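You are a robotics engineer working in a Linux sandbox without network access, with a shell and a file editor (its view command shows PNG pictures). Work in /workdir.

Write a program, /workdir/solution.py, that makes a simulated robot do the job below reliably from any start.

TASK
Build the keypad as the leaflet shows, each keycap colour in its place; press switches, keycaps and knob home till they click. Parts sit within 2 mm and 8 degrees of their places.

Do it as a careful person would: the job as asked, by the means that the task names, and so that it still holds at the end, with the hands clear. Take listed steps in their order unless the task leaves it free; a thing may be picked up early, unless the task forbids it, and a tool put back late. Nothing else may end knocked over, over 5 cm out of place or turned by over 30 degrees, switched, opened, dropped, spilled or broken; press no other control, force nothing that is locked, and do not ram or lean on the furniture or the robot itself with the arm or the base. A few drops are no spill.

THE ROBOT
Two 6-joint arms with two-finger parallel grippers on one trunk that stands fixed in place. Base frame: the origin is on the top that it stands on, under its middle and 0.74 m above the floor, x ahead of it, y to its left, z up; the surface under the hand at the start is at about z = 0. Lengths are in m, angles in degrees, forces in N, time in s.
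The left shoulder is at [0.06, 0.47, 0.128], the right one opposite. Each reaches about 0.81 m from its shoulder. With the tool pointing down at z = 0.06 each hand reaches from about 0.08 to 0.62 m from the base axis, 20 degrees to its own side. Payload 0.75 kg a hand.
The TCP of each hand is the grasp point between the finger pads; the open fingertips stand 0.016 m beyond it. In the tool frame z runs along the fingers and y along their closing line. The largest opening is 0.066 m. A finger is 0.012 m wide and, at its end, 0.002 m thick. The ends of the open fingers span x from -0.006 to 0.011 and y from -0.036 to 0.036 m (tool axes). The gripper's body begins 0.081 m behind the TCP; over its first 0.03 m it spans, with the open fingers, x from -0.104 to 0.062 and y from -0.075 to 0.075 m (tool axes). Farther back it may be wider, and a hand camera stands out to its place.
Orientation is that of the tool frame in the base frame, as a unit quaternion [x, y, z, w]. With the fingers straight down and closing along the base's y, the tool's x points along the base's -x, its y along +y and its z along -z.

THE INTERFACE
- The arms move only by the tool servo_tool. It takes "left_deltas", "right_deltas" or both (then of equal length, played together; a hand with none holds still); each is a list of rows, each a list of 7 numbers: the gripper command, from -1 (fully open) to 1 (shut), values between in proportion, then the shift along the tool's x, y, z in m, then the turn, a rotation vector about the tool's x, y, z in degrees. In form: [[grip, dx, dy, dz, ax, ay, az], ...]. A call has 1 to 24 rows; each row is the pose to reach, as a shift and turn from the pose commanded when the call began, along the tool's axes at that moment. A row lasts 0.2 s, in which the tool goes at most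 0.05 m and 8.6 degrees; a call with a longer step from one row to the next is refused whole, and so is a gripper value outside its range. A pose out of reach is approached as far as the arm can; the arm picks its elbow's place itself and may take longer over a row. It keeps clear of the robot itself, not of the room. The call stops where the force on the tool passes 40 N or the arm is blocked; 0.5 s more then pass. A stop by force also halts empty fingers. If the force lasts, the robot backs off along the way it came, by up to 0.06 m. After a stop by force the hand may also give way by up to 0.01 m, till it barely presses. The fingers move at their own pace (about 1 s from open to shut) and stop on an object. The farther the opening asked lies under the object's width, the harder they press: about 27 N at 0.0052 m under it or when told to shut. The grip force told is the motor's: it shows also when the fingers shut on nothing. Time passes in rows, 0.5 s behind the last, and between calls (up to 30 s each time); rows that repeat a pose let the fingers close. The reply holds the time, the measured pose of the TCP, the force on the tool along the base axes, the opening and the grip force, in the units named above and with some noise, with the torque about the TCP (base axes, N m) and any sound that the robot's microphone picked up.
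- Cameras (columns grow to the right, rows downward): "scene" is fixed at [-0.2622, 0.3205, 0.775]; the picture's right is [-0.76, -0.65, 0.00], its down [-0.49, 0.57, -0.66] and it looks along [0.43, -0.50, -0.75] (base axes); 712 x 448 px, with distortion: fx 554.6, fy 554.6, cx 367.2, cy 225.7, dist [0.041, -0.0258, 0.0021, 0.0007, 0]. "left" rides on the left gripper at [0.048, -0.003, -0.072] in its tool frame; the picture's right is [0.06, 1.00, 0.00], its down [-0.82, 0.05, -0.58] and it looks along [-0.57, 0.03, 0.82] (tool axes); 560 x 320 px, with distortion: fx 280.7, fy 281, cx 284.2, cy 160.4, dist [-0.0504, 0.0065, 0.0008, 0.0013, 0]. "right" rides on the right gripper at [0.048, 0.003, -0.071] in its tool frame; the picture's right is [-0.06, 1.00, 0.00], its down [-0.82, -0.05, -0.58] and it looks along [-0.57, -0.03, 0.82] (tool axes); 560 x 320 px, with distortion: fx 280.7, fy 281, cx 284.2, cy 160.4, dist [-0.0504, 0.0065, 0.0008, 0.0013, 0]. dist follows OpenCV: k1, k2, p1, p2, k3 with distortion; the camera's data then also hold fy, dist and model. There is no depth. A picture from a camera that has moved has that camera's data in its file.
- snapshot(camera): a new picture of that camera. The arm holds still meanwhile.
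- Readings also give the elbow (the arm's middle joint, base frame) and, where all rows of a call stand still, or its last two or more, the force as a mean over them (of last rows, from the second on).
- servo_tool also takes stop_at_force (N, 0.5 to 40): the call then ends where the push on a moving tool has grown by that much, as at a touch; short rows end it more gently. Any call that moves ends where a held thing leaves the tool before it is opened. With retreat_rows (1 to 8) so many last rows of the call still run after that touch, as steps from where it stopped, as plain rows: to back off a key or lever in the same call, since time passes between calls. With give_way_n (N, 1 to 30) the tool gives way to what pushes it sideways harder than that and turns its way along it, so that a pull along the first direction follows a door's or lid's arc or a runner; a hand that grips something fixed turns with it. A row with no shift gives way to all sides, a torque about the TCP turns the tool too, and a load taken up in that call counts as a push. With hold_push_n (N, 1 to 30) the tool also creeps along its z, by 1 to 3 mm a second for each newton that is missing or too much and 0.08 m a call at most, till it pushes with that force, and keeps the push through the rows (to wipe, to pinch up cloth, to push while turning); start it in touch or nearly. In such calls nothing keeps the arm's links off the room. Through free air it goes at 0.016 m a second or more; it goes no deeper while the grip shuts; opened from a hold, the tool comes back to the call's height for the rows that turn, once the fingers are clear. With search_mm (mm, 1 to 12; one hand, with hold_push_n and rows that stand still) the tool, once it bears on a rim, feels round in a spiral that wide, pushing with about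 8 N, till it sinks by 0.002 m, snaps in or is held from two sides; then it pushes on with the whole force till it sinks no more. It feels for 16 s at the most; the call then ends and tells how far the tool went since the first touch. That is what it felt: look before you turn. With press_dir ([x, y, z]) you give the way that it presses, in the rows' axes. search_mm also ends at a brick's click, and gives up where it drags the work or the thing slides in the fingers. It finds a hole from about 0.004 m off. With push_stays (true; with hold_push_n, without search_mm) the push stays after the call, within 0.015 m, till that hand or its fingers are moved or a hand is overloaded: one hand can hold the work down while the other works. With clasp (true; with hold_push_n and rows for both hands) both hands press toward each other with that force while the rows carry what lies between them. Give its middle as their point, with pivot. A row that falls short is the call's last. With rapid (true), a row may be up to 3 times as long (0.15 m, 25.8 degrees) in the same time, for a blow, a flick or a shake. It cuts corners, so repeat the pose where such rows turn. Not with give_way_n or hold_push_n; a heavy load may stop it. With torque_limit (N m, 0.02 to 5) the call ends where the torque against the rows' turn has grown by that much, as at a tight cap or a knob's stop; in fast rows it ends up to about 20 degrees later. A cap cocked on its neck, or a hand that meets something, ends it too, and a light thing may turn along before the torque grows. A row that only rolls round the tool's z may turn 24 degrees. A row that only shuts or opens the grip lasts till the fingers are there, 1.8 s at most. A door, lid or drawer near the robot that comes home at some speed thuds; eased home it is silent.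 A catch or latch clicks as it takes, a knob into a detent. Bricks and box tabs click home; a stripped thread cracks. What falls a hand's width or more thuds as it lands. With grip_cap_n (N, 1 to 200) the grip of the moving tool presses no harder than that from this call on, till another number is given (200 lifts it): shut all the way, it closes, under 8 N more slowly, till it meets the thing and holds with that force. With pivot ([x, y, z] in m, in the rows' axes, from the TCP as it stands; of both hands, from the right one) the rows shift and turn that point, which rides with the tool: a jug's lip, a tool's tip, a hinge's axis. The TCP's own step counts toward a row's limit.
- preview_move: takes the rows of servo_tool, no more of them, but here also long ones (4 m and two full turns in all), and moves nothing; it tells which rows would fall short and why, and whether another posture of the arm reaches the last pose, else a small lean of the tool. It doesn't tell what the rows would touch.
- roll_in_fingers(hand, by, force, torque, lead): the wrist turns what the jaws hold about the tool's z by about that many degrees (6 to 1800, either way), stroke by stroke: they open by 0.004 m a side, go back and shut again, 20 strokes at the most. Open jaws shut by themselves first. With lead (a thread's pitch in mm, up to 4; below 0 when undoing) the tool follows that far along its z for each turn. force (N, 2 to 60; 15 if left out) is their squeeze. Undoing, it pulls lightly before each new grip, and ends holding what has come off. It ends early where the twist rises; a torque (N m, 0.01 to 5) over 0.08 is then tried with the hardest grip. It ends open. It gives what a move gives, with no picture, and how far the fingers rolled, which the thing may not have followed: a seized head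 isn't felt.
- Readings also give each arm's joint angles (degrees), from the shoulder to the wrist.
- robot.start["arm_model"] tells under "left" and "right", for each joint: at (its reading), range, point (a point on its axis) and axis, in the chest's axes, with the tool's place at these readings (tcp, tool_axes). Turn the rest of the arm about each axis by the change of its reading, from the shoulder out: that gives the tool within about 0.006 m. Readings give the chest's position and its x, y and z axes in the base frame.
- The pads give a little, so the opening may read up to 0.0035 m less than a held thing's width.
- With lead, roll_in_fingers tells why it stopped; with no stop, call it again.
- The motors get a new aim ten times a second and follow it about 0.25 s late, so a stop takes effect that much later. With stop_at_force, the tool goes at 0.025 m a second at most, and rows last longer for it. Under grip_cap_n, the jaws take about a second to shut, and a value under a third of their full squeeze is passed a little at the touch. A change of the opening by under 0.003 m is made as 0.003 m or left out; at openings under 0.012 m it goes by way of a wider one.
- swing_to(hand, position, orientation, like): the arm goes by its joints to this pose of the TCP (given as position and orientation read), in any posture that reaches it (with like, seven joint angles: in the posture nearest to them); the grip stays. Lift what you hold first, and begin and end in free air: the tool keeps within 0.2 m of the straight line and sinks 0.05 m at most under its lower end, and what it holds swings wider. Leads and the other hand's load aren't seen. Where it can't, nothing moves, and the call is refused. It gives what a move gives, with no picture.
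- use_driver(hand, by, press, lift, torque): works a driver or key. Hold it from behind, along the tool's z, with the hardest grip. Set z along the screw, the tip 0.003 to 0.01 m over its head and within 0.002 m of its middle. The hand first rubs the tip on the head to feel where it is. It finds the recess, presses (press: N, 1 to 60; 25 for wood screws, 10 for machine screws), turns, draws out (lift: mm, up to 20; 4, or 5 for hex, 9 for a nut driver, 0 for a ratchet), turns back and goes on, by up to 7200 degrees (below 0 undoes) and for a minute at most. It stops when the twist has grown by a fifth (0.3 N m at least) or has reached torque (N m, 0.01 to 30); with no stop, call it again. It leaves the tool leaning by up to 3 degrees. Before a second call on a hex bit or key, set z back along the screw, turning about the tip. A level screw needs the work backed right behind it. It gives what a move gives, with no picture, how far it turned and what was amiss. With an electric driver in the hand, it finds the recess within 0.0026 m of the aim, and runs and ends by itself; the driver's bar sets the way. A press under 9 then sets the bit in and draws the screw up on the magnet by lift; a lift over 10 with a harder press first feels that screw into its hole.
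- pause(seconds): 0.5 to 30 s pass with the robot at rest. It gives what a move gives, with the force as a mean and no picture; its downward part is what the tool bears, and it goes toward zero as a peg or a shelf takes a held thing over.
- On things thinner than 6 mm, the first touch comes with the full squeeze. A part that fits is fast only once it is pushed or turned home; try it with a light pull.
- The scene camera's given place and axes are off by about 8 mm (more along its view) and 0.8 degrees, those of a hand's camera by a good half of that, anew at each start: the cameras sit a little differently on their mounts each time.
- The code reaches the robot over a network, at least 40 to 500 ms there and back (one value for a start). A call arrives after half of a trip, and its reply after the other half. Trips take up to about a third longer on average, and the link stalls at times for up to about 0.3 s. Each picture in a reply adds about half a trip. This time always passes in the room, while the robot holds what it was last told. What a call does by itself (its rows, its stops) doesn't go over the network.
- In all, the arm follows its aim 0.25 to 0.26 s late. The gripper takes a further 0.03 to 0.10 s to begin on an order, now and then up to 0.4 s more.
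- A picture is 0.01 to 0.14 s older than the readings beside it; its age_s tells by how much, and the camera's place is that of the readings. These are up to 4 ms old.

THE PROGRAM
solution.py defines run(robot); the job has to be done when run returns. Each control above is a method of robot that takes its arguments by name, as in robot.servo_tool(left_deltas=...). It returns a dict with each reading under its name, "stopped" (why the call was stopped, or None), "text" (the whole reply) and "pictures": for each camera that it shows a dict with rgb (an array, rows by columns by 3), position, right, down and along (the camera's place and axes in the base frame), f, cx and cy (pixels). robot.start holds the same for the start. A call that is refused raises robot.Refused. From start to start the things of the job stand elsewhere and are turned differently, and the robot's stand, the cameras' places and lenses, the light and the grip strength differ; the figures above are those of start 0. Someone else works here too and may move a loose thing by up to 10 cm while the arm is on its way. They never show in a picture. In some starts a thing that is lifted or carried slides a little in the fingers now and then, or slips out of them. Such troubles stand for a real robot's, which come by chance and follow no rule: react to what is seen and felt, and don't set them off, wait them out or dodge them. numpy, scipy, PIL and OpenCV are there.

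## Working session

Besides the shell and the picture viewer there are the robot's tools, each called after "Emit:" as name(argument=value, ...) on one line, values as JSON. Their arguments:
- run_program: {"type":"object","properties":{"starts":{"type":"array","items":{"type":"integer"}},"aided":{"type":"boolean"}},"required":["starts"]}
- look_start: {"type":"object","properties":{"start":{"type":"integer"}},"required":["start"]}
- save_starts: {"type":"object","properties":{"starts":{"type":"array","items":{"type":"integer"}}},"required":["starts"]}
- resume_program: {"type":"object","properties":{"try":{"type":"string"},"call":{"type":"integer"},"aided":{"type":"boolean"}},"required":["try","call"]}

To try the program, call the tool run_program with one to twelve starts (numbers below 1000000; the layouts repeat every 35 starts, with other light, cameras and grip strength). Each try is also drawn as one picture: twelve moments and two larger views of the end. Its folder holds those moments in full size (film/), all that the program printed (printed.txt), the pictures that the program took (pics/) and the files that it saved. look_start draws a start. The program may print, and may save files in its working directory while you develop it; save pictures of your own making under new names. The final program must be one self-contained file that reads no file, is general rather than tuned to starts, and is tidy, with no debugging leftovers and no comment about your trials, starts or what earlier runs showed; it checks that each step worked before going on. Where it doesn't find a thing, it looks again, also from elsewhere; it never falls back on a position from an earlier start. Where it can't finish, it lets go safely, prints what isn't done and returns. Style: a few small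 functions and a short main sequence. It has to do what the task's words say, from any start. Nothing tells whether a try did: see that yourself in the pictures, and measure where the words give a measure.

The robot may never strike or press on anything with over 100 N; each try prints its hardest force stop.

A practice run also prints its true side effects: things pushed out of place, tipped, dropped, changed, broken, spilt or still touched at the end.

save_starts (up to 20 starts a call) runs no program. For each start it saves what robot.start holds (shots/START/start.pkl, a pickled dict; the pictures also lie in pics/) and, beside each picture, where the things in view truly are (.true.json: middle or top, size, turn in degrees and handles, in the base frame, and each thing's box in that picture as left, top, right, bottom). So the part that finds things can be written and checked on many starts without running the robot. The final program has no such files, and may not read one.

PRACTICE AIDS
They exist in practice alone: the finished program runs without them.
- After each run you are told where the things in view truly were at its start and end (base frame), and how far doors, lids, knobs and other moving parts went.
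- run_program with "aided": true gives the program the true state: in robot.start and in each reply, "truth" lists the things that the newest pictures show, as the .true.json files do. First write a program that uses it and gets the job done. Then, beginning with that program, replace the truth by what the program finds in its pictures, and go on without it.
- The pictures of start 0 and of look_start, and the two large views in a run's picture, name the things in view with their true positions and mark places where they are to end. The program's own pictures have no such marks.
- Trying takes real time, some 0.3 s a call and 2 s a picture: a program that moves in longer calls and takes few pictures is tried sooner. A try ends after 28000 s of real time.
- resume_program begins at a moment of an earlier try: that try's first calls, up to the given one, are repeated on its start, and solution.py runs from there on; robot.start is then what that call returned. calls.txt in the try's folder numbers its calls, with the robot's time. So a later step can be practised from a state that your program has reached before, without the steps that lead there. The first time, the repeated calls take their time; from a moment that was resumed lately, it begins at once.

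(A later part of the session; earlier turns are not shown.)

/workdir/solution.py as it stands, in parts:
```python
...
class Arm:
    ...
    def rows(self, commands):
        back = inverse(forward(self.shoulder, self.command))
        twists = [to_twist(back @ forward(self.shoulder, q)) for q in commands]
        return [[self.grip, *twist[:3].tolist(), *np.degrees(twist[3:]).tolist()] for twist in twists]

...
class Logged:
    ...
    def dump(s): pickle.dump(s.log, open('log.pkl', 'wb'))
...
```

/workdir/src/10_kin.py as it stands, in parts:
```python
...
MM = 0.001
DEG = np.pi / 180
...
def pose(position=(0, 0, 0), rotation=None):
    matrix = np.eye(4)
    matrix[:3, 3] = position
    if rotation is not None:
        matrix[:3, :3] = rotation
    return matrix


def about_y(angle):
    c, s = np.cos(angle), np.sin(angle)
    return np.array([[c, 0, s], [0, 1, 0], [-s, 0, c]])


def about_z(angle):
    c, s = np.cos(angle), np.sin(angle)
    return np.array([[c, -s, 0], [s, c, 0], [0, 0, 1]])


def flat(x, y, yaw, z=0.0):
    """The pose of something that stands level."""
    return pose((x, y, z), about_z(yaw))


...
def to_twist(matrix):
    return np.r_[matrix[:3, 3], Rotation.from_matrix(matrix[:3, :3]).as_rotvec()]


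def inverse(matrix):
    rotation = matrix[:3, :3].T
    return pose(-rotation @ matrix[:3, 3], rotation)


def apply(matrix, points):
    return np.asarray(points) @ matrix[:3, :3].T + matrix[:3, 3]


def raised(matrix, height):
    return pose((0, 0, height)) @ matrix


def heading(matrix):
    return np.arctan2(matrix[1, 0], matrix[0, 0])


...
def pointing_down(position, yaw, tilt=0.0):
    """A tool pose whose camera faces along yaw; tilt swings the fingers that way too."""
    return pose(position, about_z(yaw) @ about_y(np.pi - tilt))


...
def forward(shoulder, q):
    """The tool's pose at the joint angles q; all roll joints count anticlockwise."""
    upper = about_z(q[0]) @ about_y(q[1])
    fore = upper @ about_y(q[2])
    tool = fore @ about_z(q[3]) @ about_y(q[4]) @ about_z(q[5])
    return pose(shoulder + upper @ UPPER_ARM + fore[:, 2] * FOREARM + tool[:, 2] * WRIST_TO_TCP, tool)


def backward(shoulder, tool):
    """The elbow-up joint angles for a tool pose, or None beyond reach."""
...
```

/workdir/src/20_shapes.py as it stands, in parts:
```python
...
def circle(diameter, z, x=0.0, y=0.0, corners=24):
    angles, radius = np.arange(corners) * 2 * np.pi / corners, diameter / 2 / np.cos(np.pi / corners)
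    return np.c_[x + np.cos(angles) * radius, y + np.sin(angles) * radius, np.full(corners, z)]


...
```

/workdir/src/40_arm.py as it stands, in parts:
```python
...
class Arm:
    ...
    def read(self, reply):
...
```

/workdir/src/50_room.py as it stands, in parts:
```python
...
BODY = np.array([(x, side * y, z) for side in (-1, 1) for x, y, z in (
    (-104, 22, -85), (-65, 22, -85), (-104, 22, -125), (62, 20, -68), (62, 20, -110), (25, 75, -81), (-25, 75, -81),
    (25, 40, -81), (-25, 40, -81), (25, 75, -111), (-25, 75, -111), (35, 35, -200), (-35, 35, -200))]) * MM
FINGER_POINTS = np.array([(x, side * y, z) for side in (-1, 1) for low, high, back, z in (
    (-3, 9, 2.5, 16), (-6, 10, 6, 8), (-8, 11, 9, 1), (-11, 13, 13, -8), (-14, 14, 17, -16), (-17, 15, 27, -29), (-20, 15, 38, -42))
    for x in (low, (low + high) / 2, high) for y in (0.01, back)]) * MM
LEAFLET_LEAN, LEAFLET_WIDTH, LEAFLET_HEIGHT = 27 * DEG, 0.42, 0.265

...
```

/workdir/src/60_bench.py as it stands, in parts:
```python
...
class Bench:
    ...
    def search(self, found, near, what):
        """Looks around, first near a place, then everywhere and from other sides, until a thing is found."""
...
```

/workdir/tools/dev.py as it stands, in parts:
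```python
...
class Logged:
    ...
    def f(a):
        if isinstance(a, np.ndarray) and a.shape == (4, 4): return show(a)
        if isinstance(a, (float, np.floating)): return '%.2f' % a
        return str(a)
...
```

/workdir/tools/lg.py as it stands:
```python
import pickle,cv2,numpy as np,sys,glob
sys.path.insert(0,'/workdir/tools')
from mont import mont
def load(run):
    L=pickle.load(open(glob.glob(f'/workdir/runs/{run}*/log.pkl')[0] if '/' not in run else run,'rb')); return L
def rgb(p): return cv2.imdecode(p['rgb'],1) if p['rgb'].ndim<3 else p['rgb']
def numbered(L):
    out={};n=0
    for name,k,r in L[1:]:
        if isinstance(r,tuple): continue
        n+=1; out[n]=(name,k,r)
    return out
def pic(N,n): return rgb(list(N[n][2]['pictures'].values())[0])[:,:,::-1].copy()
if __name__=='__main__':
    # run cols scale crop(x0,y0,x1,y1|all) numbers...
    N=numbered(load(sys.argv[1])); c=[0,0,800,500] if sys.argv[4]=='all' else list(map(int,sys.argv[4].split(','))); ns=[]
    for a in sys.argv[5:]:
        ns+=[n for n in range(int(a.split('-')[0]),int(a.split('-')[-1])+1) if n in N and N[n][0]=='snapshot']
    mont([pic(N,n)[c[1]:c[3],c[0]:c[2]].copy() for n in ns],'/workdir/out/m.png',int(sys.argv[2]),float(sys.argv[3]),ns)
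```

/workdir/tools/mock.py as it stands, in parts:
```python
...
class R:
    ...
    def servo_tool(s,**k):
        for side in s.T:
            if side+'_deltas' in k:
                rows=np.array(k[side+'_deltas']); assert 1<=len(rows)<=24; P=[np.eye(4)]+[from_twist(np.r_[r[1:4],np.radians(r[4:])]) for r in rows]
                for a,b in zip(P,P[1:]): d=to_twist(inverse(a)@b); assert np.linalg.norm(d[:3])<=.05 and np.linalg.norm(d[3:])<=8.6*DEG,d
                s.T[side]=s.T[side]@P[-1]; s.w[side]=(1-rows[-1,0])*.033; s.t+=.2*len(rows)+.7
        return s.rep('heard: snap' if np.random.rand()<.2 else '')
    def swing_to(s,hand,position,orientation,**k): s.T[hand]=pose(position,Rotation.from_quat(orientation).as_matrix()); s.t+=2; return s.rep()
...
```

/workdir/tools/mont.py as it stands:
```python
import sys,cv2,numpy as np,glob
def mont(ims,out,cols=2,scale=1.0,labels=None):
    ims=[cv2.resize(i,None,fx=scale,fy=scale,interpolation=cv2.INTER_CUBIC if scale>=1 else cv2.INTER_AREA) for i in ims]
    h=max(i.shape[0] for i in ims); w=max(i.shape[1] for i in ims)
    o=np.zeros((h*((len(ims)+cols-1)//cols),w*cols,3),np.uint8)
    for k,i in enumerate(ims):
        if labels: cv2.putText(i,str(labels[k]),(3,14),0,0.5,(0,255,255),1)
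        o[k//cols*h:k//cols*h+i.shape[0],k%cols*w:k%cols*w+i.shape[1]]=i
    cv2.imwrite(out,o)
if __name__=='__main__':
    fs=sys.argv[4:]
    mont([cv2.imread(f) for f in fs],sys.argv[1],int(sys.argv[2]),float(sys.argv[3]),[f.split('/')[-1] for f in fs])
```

View /workdir/out/m.png

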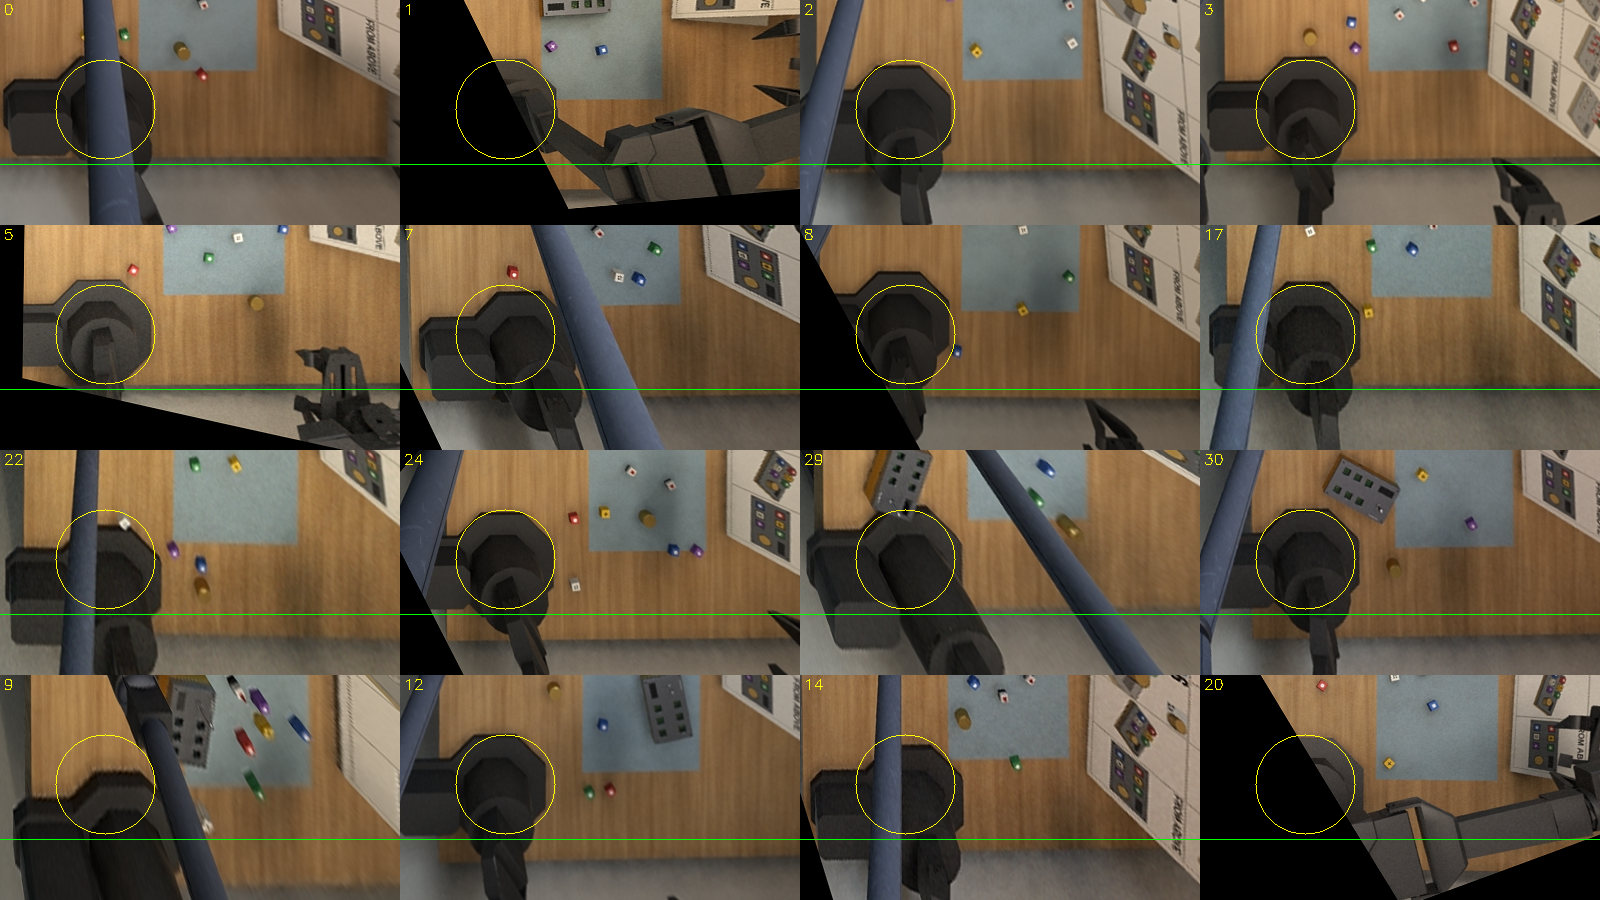

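```bash
cd /workdir && python - <<'EOF'
import sys; sys.path.insert(0,'tools')
from lg import *
ims=[];names=[]
for run in ('017_start1','017_start2','017_start5'):
    N=numbered(load(run)); S=[n for n in N if N[n][0]=='snapshot'][3:14]
    for n in (S[0],S[7],S[8]): ims.append(pic(N,n)); names.append(f'{run[-1]}:{n} {np.round(list(N[n][2]["pictures"].values())[0]["position"],2)}')
mont(ims,'out/m.png',3,0.95,names)
EOF
```

```text
(no output)
```

View /workdir/out/m.png

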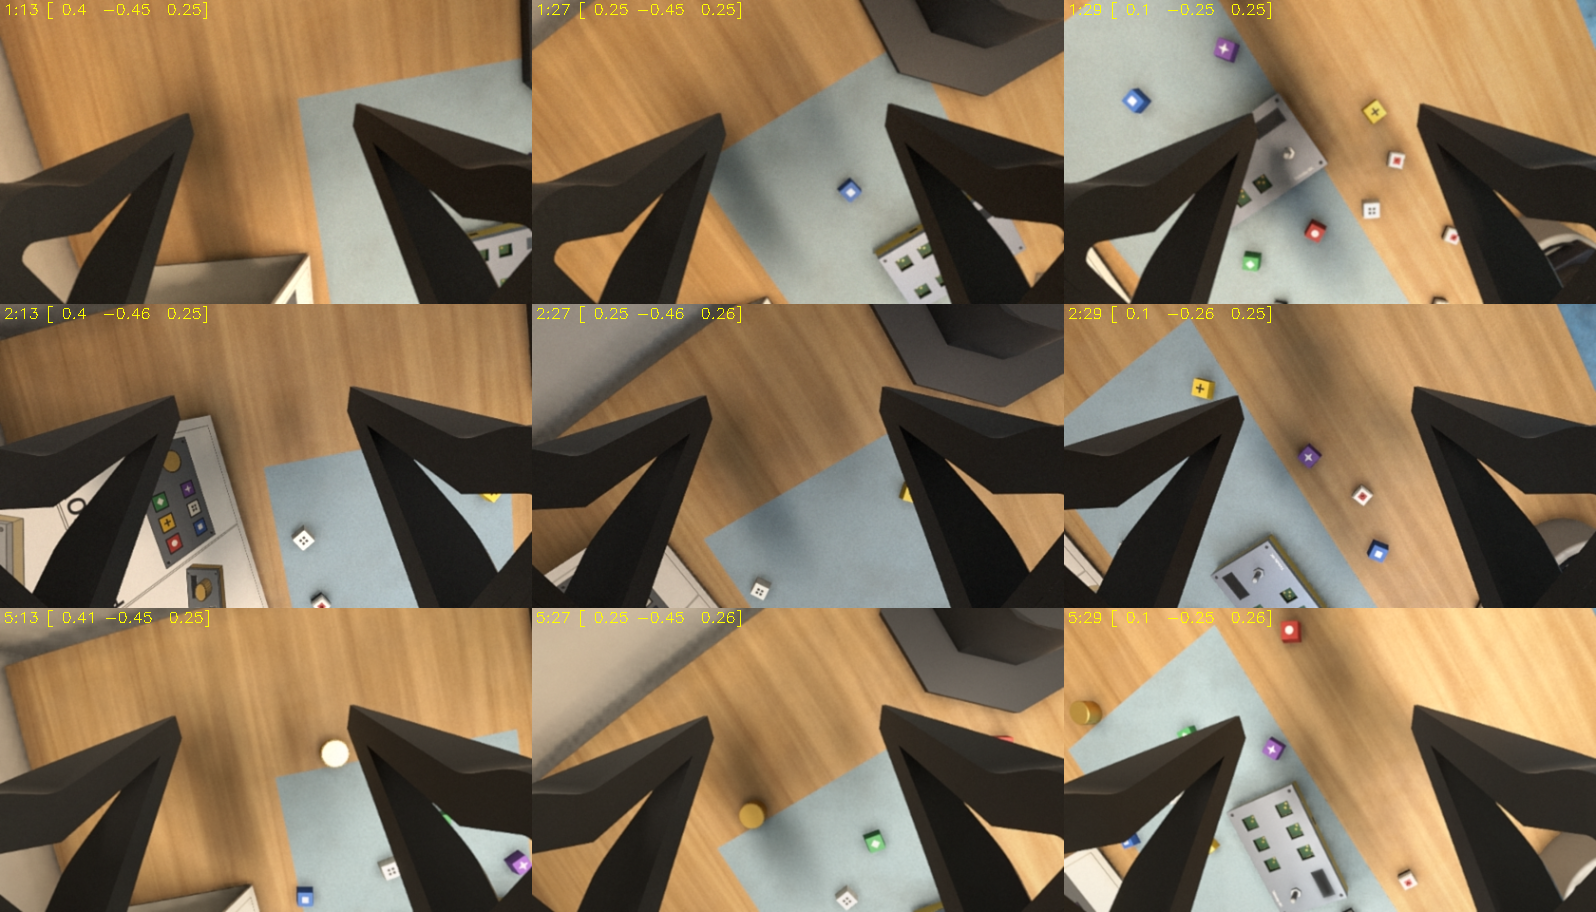

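```bash
cd /workdir && cat > tools/x6.py <<'EOF'
import pickle,re
def run(robot):
    S=np.array([.06,-.47,.128]); Q=lambda T:dict(position=T[:3,3].tolist(),orientation=Rotation.from_matrix(T[:3,:3]).as_quat().tolist())
    robot.swing_to(hand='left',position=[.33,.44,.22],orientation=[0,1,0,0])
    T=pointing_down((.33,-.53,.2),-np.pi/2,50*DEG); robot.swing_to(hand='right',**Q(T))
    robot.servo_tool(right_deltas=[[1,0,0,0,0,0,0]]); d=T[:3,:3].T@(0,-.01,0)
    for k in range(16):
        r=robot.servo_tool(right_deltas=[[1,*(d*s).tolist(),0,0,0] for s in(.33,.66,1)]); T=pose((0,-.01,0))@T
        P=pose(r['right_position'],Rotation.from_quat(r['right_orientation']).as_matrix()); print(apply(T,(.0034,0,.016)).round(3)[1],apply(P,(.0034,0,.016)).round(3)[1],r['right_wrist_force'])
        if P[1,3]-T[1,3]>.011: break
    robot.servo_tool(right_deltas=[[1,*(-d*s).tolist(),0,0,0] for s in(3,6,9)])
    hub=pointing_down((.25,-.35,.16),.55); robot.swing_to(hand='right',**Q(hub)); g=1-2*.029/.066
    robot.servo_tool(right_deltas=[[g,0,0,0,0,0,0]]); q0=backward(S,hub)
    rng=np.random.default_rng(int(robot.start['right_position'][0]*1e4)); out=[]
    while len(out)<1000:
        a=rng.uniform(-35,110)*DEG; d=rng.uniform(.115,.2); xy=S[0]+d*np.cos(a),S[1]+d*np.sin(a); yaw=rng.uniform(-np.pi,np.pi); tilt=rng.uniform(-45,45)*DEG
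        Ts=[pointing_down((*xy,z),yaw,tilt)@pose((-.0034,0,-.0158)) for z in np.r_[.13,.11,.095,np.linspace(.082,.004,14)]]
        Qs=[backward(S,t) for t in Ts]
        if any(q is None or abs(q[5])>172*DEG or abs(q[3])>85*DEG or q[2]>176*DEG or q[2]<25*DEG or not -50*DEG<q[0]<76*DEG for q in Qs): continue
        Qs=np.r_[np.linspace(q0,Qs[0],8)[1:-1],Qs]; rows=[]
        for qq in Qs:
            w=to_twist(inverse(hub)@forward(S,qq)); rows.append([g,*w[:3].tolist(),*np.degrees(w[3:]).tolist()])
        try: txt=robot.preview_move(right_deltas=rows)['text']
        except robot.Refused as e: txt='refused '+str(e)
        out.append((Qs,txt))
    pickle.dump(out,open('prev.pkl','wb'))
EOF
cat src/10_kin.py tools/x6.py > solution.py
```

```text
(no output)
```

Emit:
run_program(starts=[2,24], aided=true)

```text
start 2: the program ran to its end; ended at 113 s after 1013 calls; force stops 0; side effects: none; picture: runs/018_start2/film.png
truly, at the start (base frame, m): keypad case middle [0.276, -0.111, 0.016], turned -88.0 degrees; key switch middle [0.323, 0.001, 0.008], turned -95.0 degrees; red keycap middle [0.387, -0.133, 0.005], turned 122.0 degrees; key switch middle [0.37, -0.205, 0.008], turned 22.0 degrees; yellow keycap middle [0.213, -0.337, 0.005], turned -46.0 degrees; key switch middle [0.087, 0.009, 0.008], turned -48.0 degrees; green keycap middle [0.253, -0.015, 0.005], turned -22.0 degrees; key switch middle [0.135, -0.169, 0.008], turned 110.0 degrees; blue keycap middle [0.153, -0.107, 0.005], turned 126.0 degrees; key switch middle [0.396, -0.246, 0.008], turned 32.0 degrees; white keycap middle [0.402, -0.321, 0.005], turned 32.0 degrees; key switch middle [0.365, -0.065, 0.008], turned -38.0 degrees; purple keycap middle [0.16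, -0.228, 0.005], turned -74.0 degrees; volume knob middle [0.23, 0.031, 0.008], turned 162.0 degrees; gold cover plate middle [0.373, 0.51, 0.014], turned -88.0 degrees; cover rest middle [0.373, 0.51, 0.006], turned -90.0 degrees
truly, at the end (base frame, m): keypad case middle [0.276, -0.111, 0.016], turned -88.0 degrees; key switch middle [0.323, 0.001, 0.008], turned -95.0 degrees; red keycap middle [0.387, -0.133, 0.005], turned 122.0 degrees; key switch middle [0.37, -0.205, 0.008], turned 22.0 degrees; yellow keycap middle [0.213, -0.337, 0.005], turned -46.0 degrees; key switch middle [0.087, 0.009, 0.008], turned -48.0 degrees; green keycap middle [0.253, -0.015, 0.005], turned -22.0 degrees; key switch middle [0.135, -0.169, 0.008], turned 110.0 degrees; blue keycap middle [0.153, -0.107, 0.005], turned 126.0 degrees; key switch middle [0.396, -0.246, 0.008], turned 32.0 degrees; white keycap middle [0.402, -0.321, 0.005], turned 32.0 degrees; key switch middle [0.365, -0.065, 0.008], turned -38.0 degrees; purple keycap middle [0.16, -0.228, 0.005], turned -74.0 degrees; volume knob middle [0.23, 0.031, 0.008], turned 162.0 degrees; gold cover plate middle [0.373, 0.51, 0.014], turned -88.0 degrees; cover rest middle [0.373, 0.51, 0.006], turned -90.0 degrees
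-0.55 -0.548 [4.6, 4.2, 1.5]
-0.56 -0.558 [8.6, 5.9, 0.8]
-0.57 -0.567 [11.0, 4.3, 0.7]
-0.58 -0.578 [10.2, 4.1, 1.2]
-0.59 -0.587 [10.6, 2.4, 0.6]
-0.6 -0.596 [10.7, 6.3, -0.1]
-0.61 -0.596 [2.1, 23.2, 7.1]

start 24: the program ran to its end; ended at 78 s after 1018 calls; force stops 0; side effects: none; picture: runs/018_start24/film.png
truly, at the start (base frame, m): keypad case middle [0.289, -0.065, 0.016], turned 179.0 degrees; key switch middle [0.425, -0.164, 0.008], turned -5.0 degrees; red keycap middle [0.205, -0.379, 0.005], turned 101.0 degrees; key switch middle [0.317, 0.053, 0.008], turned 94.0 degrees; yellow keycap middle [0.267, -0.367, 0.005], turned -89.0 degrees; key switch middle [0.321, -0.283, 0.008], turned 145.0 degrees; green keycap middle [0.402, -0.207, 0.005], turned -145.0 degrees; key switch middle [0.4, -0.311, 0.008], turned -152.0 degrees; blue keycap middle [0.408, -0.445, 0.005], turned 172.0 degrees; key switch middle [0.219, -0.162, 0.008], turned -21.0 degrees; white keycap middle [0.207, -0.513, 0.005], turned 10.0 degrees; key switch middle [0.448, 0.005, 0.008], turned -113.0 degrees; purple keycap middle [0.456, -0.447, 0.005], turned -125.0 degrees; volume knob middle [0.352, -0.378, 0.008], turned -140.0 degrees; red power module middle [0.273, 0.21, 0.008], turned -96.0 degrees; blue timer module middle [0.333, 0.21, 0.006], turned -82.0 degrees
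truly, at the end (base frame, m): keypad case middle [0.289, -0.065, 0.016], turned 179.0 degrees; key switch middle [0.425, -0.164, 0.008], turned -5.0 degrees; red keycap middle [0.205, -0.379, 0.005], turned 101.0 degrees; key switch middle [0.317, 0.053, 0.008], turned 94.0 degrees; yellow keycap middle [0.267, -0.367, 0.005], turned -89.0 degrees; key switch middle [0.321, -0.283, 0.008], turned 145.0 degrees; green keycap middle [0.402, -0.207, 0.005], turned -145.0 degrees; key switch middle [0.4, -0.311, 0.008], turned -152.0 degrees; blue keycap middle [0.408, -0.445, 0.005], turned 172.0 degrees; key switch middle [0.219, -0.162, 0.008], turned -21.0 degrees; white keycap middle [0.207, -0.513, 0.005], turned 10.0 degrees; key switch middle [0.448, 0.005, 0.008], turned -113.0 degrees; purple keycap middle [0.456, -0.447, 0.005], turned -125.0 degrees; volume knob middle [0.352, -0.378, 0.008], turned -140.0 degrees; clock base middle [0.303, 0.46, 0.024], turned -90.0 degrees; gold cover plate middle [0.423, 0.46, 0.014], turned -88.0 degrees
-0.55 -0.548 [9.3, 5.0, 0.0]
-0.56 -0.558 [8.8, 4.9, 1.3]
-0.57 -0.567 [9.8, 4.7, 1.4]
-0.58 -0.578 [9.6, 4.0, 2.1]
-0.59 -0.587 [10.1, 3.7, 0.6]
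-0.6 -0.598 [10.6, 3.5, 1.7]
-0.61 -0.608 [10.7, 2.0, 1.1]
-0.62 -0.618 [8.9, 1.6, 0.7]
-0.63 -0.628 [9.0, 1.3, 1.4]
-0.64 -0.638 [9.0, 0.9, 0.6]
-0.65 -0.645 [4.2, 10.1, 3.1]
-0.66 -0.645 [-9.2, 29.6, 6.9]
```

```bash
cd /workdir && export OMP_NUM_THREADS=1 && cat > tools/prev4.py <<'EOF'
import pickle,numpy as np,re,collections
exec(open('/workdir/src/10_kin.py').read())
np.set_printoptions(suppress=True,linewidth=200,precision=3)
S=np.array([.06,-.47,.128]); D=[]
C=collections.Counter()
for st in (2,24):
    for Q,txt in pickle.load(open(f'/workdir/runs/018_start{st}/prev.pkl','rb')):
        m=re.search(r'rows? (\d+)',txt); first=int(m[1])-1 if m and 'fall short' in txt else 99
        why=re.search(r'\(row \d+: ([^;]*)',txt); C[why[1] if why else txt[:30]]+=1
        D.append((Q,first,txt))
if __name__=='__main__':
    print(C); print(collections.Counter(d[1] for d in D).most_common()); print([d[2] for d in D if d[1]<99][:2])
EOF
python tools/prev4.py
```

```text
Counter({"the arm would meet the robot's body": 1083, 'every row is in reach': 823, 'joint 6 at its end (1 is at the shoulder)': 94})
[(99, 823), (9, 254), (6, 97), (10, 80), (12, 74), (22, 72), (16, 67), (13, 60), (17, 60), (11, 59), (19, 56), (21, 56), (18, 54), (14, 53), (15, 51), (20, 40), (8, 21), (7, 13), (5, 10)]
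["right hand would fall short: row 12, 13, 14, 15, 16, 17, 18, 19, 20, 21, 22, 23 (row 12: the arm would meet the robot's body; short by 0.009 m and 0.0 degrees; no clear posture reaches the last pose from here)", "right hand would fall short: row 10, 11, 12, 13, 14, 15, 16, 17, 18, 19, 20, 21, 22, 23 (row 10: the arm would meet the robot's body; short by 0.005 m and 0.0 degrees; no clear posture reaches the last pose from here)"]
```

```bash
cd /workdir && export OMP_NUM_THREADS=1 && cat > tools/prev5.py <<'EOF'
exec(open('/workdir/tools/prev4.py').read().split('if __name__')[0])
import cv2
src=open('/workdir/src/50_room.py').read(); exec(src[:src.index('LEAFLET_LEAN')])
L=[];F=[]
for Q,first,txt in D:
    if first==99: F+= [Q[-1],Q[-5],Q[-10]]
    elif 'body' in txt.split(';')[0] and first>6:
        short=float(re.search(r'short by ([\d.]+)',txt)[1]); T=raised(forward(S,Q[first]),short); q=backward(S,T)
        if T[2,3]<=forward(S,Q[first-1])[2,3]+.002: L.append(q)
def dense(P):
    return P
H=np.r_[BODY,FINGER_POINTS+np.sign(FINGER_POINTS)*(0,.029/2,0)]
L=np.array(L);F=np.array(F)
def pts(Qs): return np.array([apply(forward(S,q),H)-S*(1,1,0) for q in Qs])
if __name__=='__main__':
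    print(len(L),len(F))
    PL,PF=pts(L),pts(F)
    im=np.full((900,900,3),255,np.uint8); f=lambda r,z:(int(r*4000),int(880-z*4000))
    for k in range(0,23): cv2.line(im,f(k*.01,0),f(k*.01,.22),(200,200,200) if k%5 else (90,90,90)); cv2.line(im,f(0,k*.01),f(.22,k*.01),(200,200,200) if k%5 else (90,90,90))
    for P in (PF,PL):
        for p in P.reshape(-1,3): cv2.circle(im,f(np.hypot(*p[:2]),p[2]),1,(0,150,0) if P is PF else (0,0,255),-1)
    cv2.imwrite('/workdir/out/m.png',im)
EOF
python tools/prev5.py
```

```text
935 2469
```

View /workdir/out/m.png

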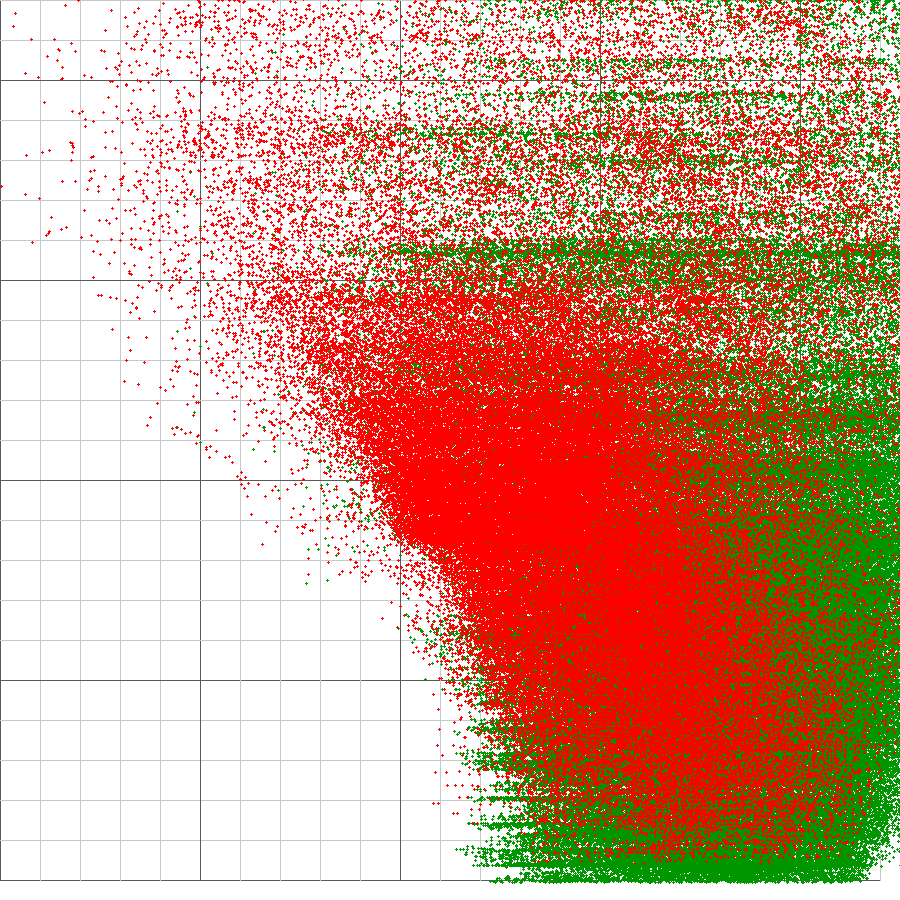

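```bash
cd /workdir && cat > tools/x7.py <<'EOF'
import pickle,re
def run(robot):
    S=np.array([.06,-.47,.128]); Q=lambda T:dict(position=T[:3,3].tolist(),orientation=Rotation.from_matrix(T[:3,:3]).as_quat().tolist())
    robot.swing_to(hand='left',position=[.33,.44,.22],orientation=[0,1,0,0])
    hub=pointing_down((.25,-.35,.16),.55); robot.swing_to(hand='right',**Q(hub)); g=1-2*.026/.066
    robot.servo_tool(right_deltas=[[g,0,0,0,0,0,0]]); q0=backward(S,hub); out=[]
    T=[(n,(x,y,.004),yaw,24) for n,x,y,yaw in (('7',.048,-.328,-12),('8',.179,-.529,-14),('17',.179,-.422,-80),('22',.091,-.353,-46),('24',.207,-.513,10))]
    for n,c in (('29',flat(.037,-.291,-110*DEG)),('30',flat(.167,-.322,-29*DEG))):
        T+=[(n+'s%d'%i,apply(c,(x*MM,y*MM,.021)),heading(c)/DEG,4) for i,(x,y) in enumerate([(x,y) for y in(20,-20) for x in(-46,-21,4)])]+[(n+'k',apply(c,(.043,-.01,.027)),0,24)]
    for n,p,yaw0,k in T:
      for yaw in yaw0+np.arange(k)*360/k:
        for tilt in np.arange(-45,46,7.5):
            Ts=[pointing_down(np.array(p)+(0,0,z),yaw*DEG,tilt*DEG)@pose((-.0034,0,-.0158)) for z in (.12,.09,.07,.05,.03,.015,0)]
            Qs=[backward(S,t) for t in Ts]
            if any(q is None or abs(q[5])>174*DEG or abs(q[3])>100*DEG or q[2]>177*DEG or q[4]>126*DEG or not -50*DEG<q[0]<150*DEG for q in Qs): continue
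            Qs=np.r_[np.linspace(q0,Qs[0],8)[1:-1],Qs]; rows=[]
            for qq in Qs:
                w=to_twist(inverse(hub)@forward(S,qq)); rows.append([g,*w[:3].tolist(),*np.degrees(w[3:]).tolist()])
            try: txt=robot.preview_move(right_deltas=rows)['text']
            except robot.Refused as e: txt='refused '+str(e)
            out.append((n,yaw-yaw0,yaw,tilt,Qs,txt))
    pickle.dump(out,open('prev.pkl','wb'))
EOF
cat src/10_kin.py tools/x7.py > solution.py
```

```text
(no output)
```

Emit:
run_program(starts=[2], aided=true)

```text
start 2: the program ran to its end; ended at 221 s after 2408 calls; force stops 0; side effects: none; picture: runs/019_start2/film.png
truly, at the start (base frame, m): keypad case middle [0.276, -0.111, 0.016], turned -88.0 degrees; key switch middle [0.323, 0.001, 0.008], turned -95.0 degrees; red keycap middle [0.387, -0.133, 0.005], turned 122.0 degrees; key switch middle [0.37, -0.205, 0.008], turned 22.0 degrees; yellow keycap middle [0.213, -0.337, 0.005], turned -46.0 degrees; key switch middle [0.087, 0.009, 0.008], turned -48.0 degrees; green keycap middle [0.253, -0.015, 0.005], turned -22.0 degrees; key switch middle [0.135, -0.169, 0.008], turned 110.0 degrees; blue keycap middle [0.153, -0.107, 0.005], turned 126.0 degrees; key switch middle [0.396, -0.246, 0.008], turned 32.0 degrees; white keycap middle [0.402, -0.321, 0.005], turned 32.0 degrees; key switch middle [0.365, -0.065, 0.008], turned -38.0 degrees; purple keycap middle [0.16, -0.228, 0.005], turned -74.0 degrees; volume knob middle [0.23, 0.031, 0.008], turned 162.0 degrees; gold cover plate middle [0.373, 0.51, 0.014], turned -88.0 degrees; cover rest middle [0.373, 0.51, 0.006], turned -90.0 degrees
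truly, at the end (base frame, m): keypad case middle [0.276, -0.111, 0.016], turned -88.0 degrees; key switch middle [0.323, 0.001, 0.008], turned -95.0 degrees; red keycap middle [0.387, -0.133, 0.005], turned 122.0 degrees; key switch middle [0.37, -0.205, 0.008], turned 22.0 degrees; yellow keycap middle [0.213, -0.337, 0.005], turned -46.0 degrees; key switch middle [0.087, 0.009, 0.008], turned -48.0 degrees; green keycap middle [0.253, -0.015, 0.005], turned -22.0 degrees; key switch middle [0.135, -0.169, 0.008], turned 110.0 degrees; blue keycap middle [0.153, -0.107, 0.005], turned 126.0 degrees; key switch middle [0.396, -0.246, 0.008], turned 32.0 degrees; white keycap middle [0.402, -0.321, 0.005], turned 32.0 degrees; key switch middle [0.365, -0.065, 0.008], turned -38.0 degrees; purple keycap middle [0.16, -0.228, 0.005], turned -74.0 degrees; volume knob middle [0.23, 0.031, 0.008], turned 162.0 degrees; gold cover plate middle [0.373, 0.51, 0.014], turned -88.0 degrees; cover rest middle [0.373, 0.51, 0.006], turned -90.0 degrees
```

```bash
cd /workdir && cat > tools/prev6.py <<'EOF'
import pickle,numpy as np,re,collections
exec(open('/workdir/src/10_kin.py').read())
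src=open('/workdir/src/50_room.py').read(); exec(src[:src.index('LEAFLET_LEAN')])
S=np.array([.06,-.47,.128]); R={}
for n,dy,yaw,tilt,Q,txt in pickle.load(open('/workdir/runs/019_start2/prev.pkl','rb')):
    R.setdefault(n,[])
    if 'every row' in txt:
        w=min(min(S[1]+(about_z(q[0])@about_y(q[1])@(0,0,.3))[1]-.03,apply(forward(S,q),BODY)[:,1].min()) for q in Q[-4:])
        R[n].append((round(w*1000),int((dy+45)%90-45),int((yaw+180)%360-180),float(tilt),round(Q[-4:,0].max()/DEG)))
for n,v in R.items():
    v.sort(reverse=True); print(n,len(v),'aligned',[x[:1]+x[2:] for x in v if x[1]==0][:4],'any',v[:3] if 's' not in n else '')
EOF
python tools/prev6.py
```

```text
7 7 aligned [] any [(-490, -30, 48, -45.0, 70), (-503, -45, 33, -45.0, 62), (-520, -30, 48, -37.5, 72)]
8 26 aligned [(-616, -14, -15.0, -23), (-620, -14, -22.5, -22), (-623, -14, -30.0, -21), (-626, -14, -37.5, -20)] any [(-586, 30, 16, -45.0, -3), (-590, 30, 16, -37.5, -5), (-593, 30, 16, -30.0, -7)]
17 25 aligned [(-495, 10, -45.0, 15), (-504, 10, -37.5, 16), (-514, 10, -30.0, 16), (-525, 10, -22.5, 17)] any [(-491, 30, 40, -45.0, 32), (-492, 15, 25, -45.0, 24), (-495, 0, 10, -45.0, 15)]
22 13 aligned [(-495, 44, -45.0, 58), (-524, 44, -37.5, 59), (-555, 44, -30.0, 60)] any [(-487, 30, 74, -45.0, 75), (-490, 15, 59, -45.0, 66), (-495, 0, 44, -45.0, 58)]
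24 87 aligned [(-578, 10, -45.0, -3), (-580, 10, -37.5, -4), (-582, 10, -30.0, -5), (-584, 10, -22.5, -7)] any [(-512, -45, 55, -45.0, 20), (-522, -45, 55, -37.5, 17), (-529, -45, -125, 45.0, 19)]
29s0 10 aligned [(-532, -20, -45.0, 46), (-537, 160, 45.0, 47), (-553, -20, -37.5, 51), (-558, 160, 37.5, 52)] any 
29s1 8 aligned [(-569, -20, -37.5, 49), (-575, 160, 37.5, 50), (-593, -20, -30.0, 55), (-598, 160, 30.0, 57)] any 
29s2 6 aligned [(-611, -20, -30.0, 53), (-618, 160, 30.0, 55), (-636, -20, -22.5, 62), (-641, 160, 22.5, 64)] any 
29s3 8 aligned [(-547, -20, -45.0, 56), (-553, 160, 45.0, 57), (-569, -20, -37.5, 61), (-573, 160, 37.5, 63)] any 
29s4 7 aligned [(-566, -20, -45.0, 54), (-572, 160, 45.0, 55), (-590, -20, -37.5, 60), (-596, 160, 37.5, 62)] any 
29s5 3 aligned [(-636, -20, -30.0, 67), (-640, 160, 30.0, 69), (-651, -20, -22.5, 76)] any 
29k 6 aligned [] any [(-519, -45, 45, -45.0, 76), (-538, 30, 30, -45.0, 68), (-545, 30, -150, 45.0, 69)]
30s0 25 aligned [(-442, 61, -45.0, 65), (-467, 61, -37.5, 65), (-494, 61, -30.0, 65), (-515, -29, -45.0, 28)] any 
30s1 27 aligned [(-444, 61, -45.0, 61), (-469, 61, -37.5, 61), (-495, 61, -30.0, 61), (-508, -29, -45.0, 23)] any 
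30s2 32 aligned [(-446, 61, -45.0, 57), (-470, 61, -37.5, 57), (-494, 61, -30.0, 56), (-502, -29, -45.0, 19)] any 
30s3 20 aligned [(-470, 61, -45.0, 65), (-498, 61, -37.5, 66), (-526, 61, -30.0, 66), (-547, 151, 37.5, 28)] any 
30s4 22 aligned [(-472, 61, -45.0, 61), (-499, 61, -37.5, 61), (-526, 61, -30.0, 61), (-532, 151, 37.5, 22)] any 
30s5 30 aligned [(-472, 61, -45.0, 56), (-498, 61, -37.5, 56), (-507, -29, -45.0, 13), (-509, 151, 45.0, 14)] any 
30k 235 aligned [(-482, 90, -45.0, 63), (-488, -90, 45.0, 62), (-489, 0, -45.0, 22), (-492, -180, 45.0, 22)] any [(-468, -30, 60, -45.0, 49), (-469, -45, 45, -45.0, 42), (-472, -15, 75, -45.0, 56)]
```

```bash
cd /workdir && python - <<'EOF'
import sys,re; sys.path.insert(0,'tools')
from lg import *
np.set_printoptions(suppress=True,linewidth=200,precision=1)
for run in ('017_start1','017_start2','017_start5'):
    N=numbered(load(run)); out=[]
    for l in open(f'runs/{run}/printed.txt'):
        m=re.match(r'\s*(\d+).*grasp \[(.*?)\]',l)
        if m:
            n=int(m[1]); a,b=np.array(N[n-1][2]['right_position']),np.array(N[n][2]['right_position'])
            out.append('r%.2f %+.1f/%+.1f'%(np.hypot(a[0]-.06,a[1]+.47),(b-a)[2]*1e3,-float(m[2].split()[2])))
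    print(run,' | '.join(out))
EOF
```

```text
017_start1 r0.43 -0.6/-0.7 | r0.48 -0.2/-0.8 | r0.52 -1.8/-1.4 | r0.29 -0.7/-0.4 | r0.46 -0.8/-0.8 | r0.39 -0.9/-0.2 | r0.34 -1.0/-1.3 | r0.24 -0.2/-0.2 | r0.37 -0.4/-0.7 | r0.23 -0.4/-0.6 | r0.33 -0.6/-0.4 | r0.17 -0.5/-1.1 | r0.49 -0.7/-0.0
017_start2 r0.41 -0.5/-0.7 | r0.51 -0.4/-1.3 | r0.40 -0.4/+1.1 | r0.31 -0.3/-0.1 | r0.54 -0.1/-3.2 | r0.47 -0.4/+0.1 | r0.47 -0.9/+0.7 | r0.21 -0.3/-1.2 | r0.50 -1.7/-1.6 | r0.38 -0.3/-1.7 | r0.37 -0.5/-0.7 | r0.26 -0.6/+0.2 | r0.53 -1.4/-0.2
017_start5 r0.45 -0.1/-0.7 | r0.41 -0.6/+1.1 | r0.53 -1.2/-0.3 | r0.56 -0.9/-0.3 | r0.58 -0.5/-0.5 | r0.54 -0.9/-2.8 | r0.40 -0.8/+0.0 | r0.15 -0.7/-0.6 | r0.38 -1.3/-1.0 | r0.26 -0.3/-1.1 | r0.42 -0.7/-0.4 | r0.33 -0.2/-1.8 | r0.25 -0.3/-1.0
```

```bash
cd /workdir && export OMP_NUM_THREADS=1 && cat > tools/prev7.py <<'EOF'
exec(open('/workdir/tools/prev5.py').read().split("if __name__=='__main__':\n    print(len(L)")[0])
PL,PF=pts(L),pts(F)
def terms(P,Q,R=.116,k=.45,top=.085):
    r=np.hypot(P[...,0],P[...,1]); z=P[...,2]
    cone=np.maximum((r-R+k*z)/np.hypot(1,k),z-top).min(1)
    up=np.array([about_z(q[0])@about_y(q[1])[:,2] for q in Q]); d=P-(0,0,.128); t=np.clip((d*up[:,None]).sum(2),-.04,.3)
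    arm=np.linalg.norm(d-t[...,None]*up[:,None],axis=2).min(1)-.035
    return cone,arm
for R,k,top in ((.116,.45,.085),(.112,.45,.085),(.112,.3,.085)):
    l=np.minimum(*terms(PL,L,R,k,top)); f=np.minimum(*terms(PF,F,R,k,top))
    print('limit',np.percentile(l,[0,2,10,50,90,98,99.5,100])*1e3,'free',np.percentile(f,[0,1,5,20])*1e3)
EOF
python tools/prev7.py; python - <<'EOF'
import json,glob,numpy as np
for s in (1,2,3,5):
    for f in glob.glob(f'/workdir/shots/{s}/pics/*.true.json'):
        t=[t for t in json.load(open(f))['things'] if t['name']=='keypad leaflet']
        if t: t=t[0]; a=np.radians(t['yaw']+90); print(s,np.array(t['centre'][:2])-.0965*np.array([np.cos(a),np.sin(a)]),t['yaw']+90); break
EOF
```

```text
limit [-21.098 -11.28    3.739  21.118  30.345  34.706  36.253  40.712] free [-5.343  7.054 15.774 29.995]
limit [-21.098 -11.28    4.43   23.672  33.594  38.216  39.901  44.36 ] free [-1.696 10.184 19.153 33.176]
limit [-21.098 -11.28    1.401  15.531  23.438  27.384  29.558  33.955] free [-10.764   6.873  14.327  26.984]
```

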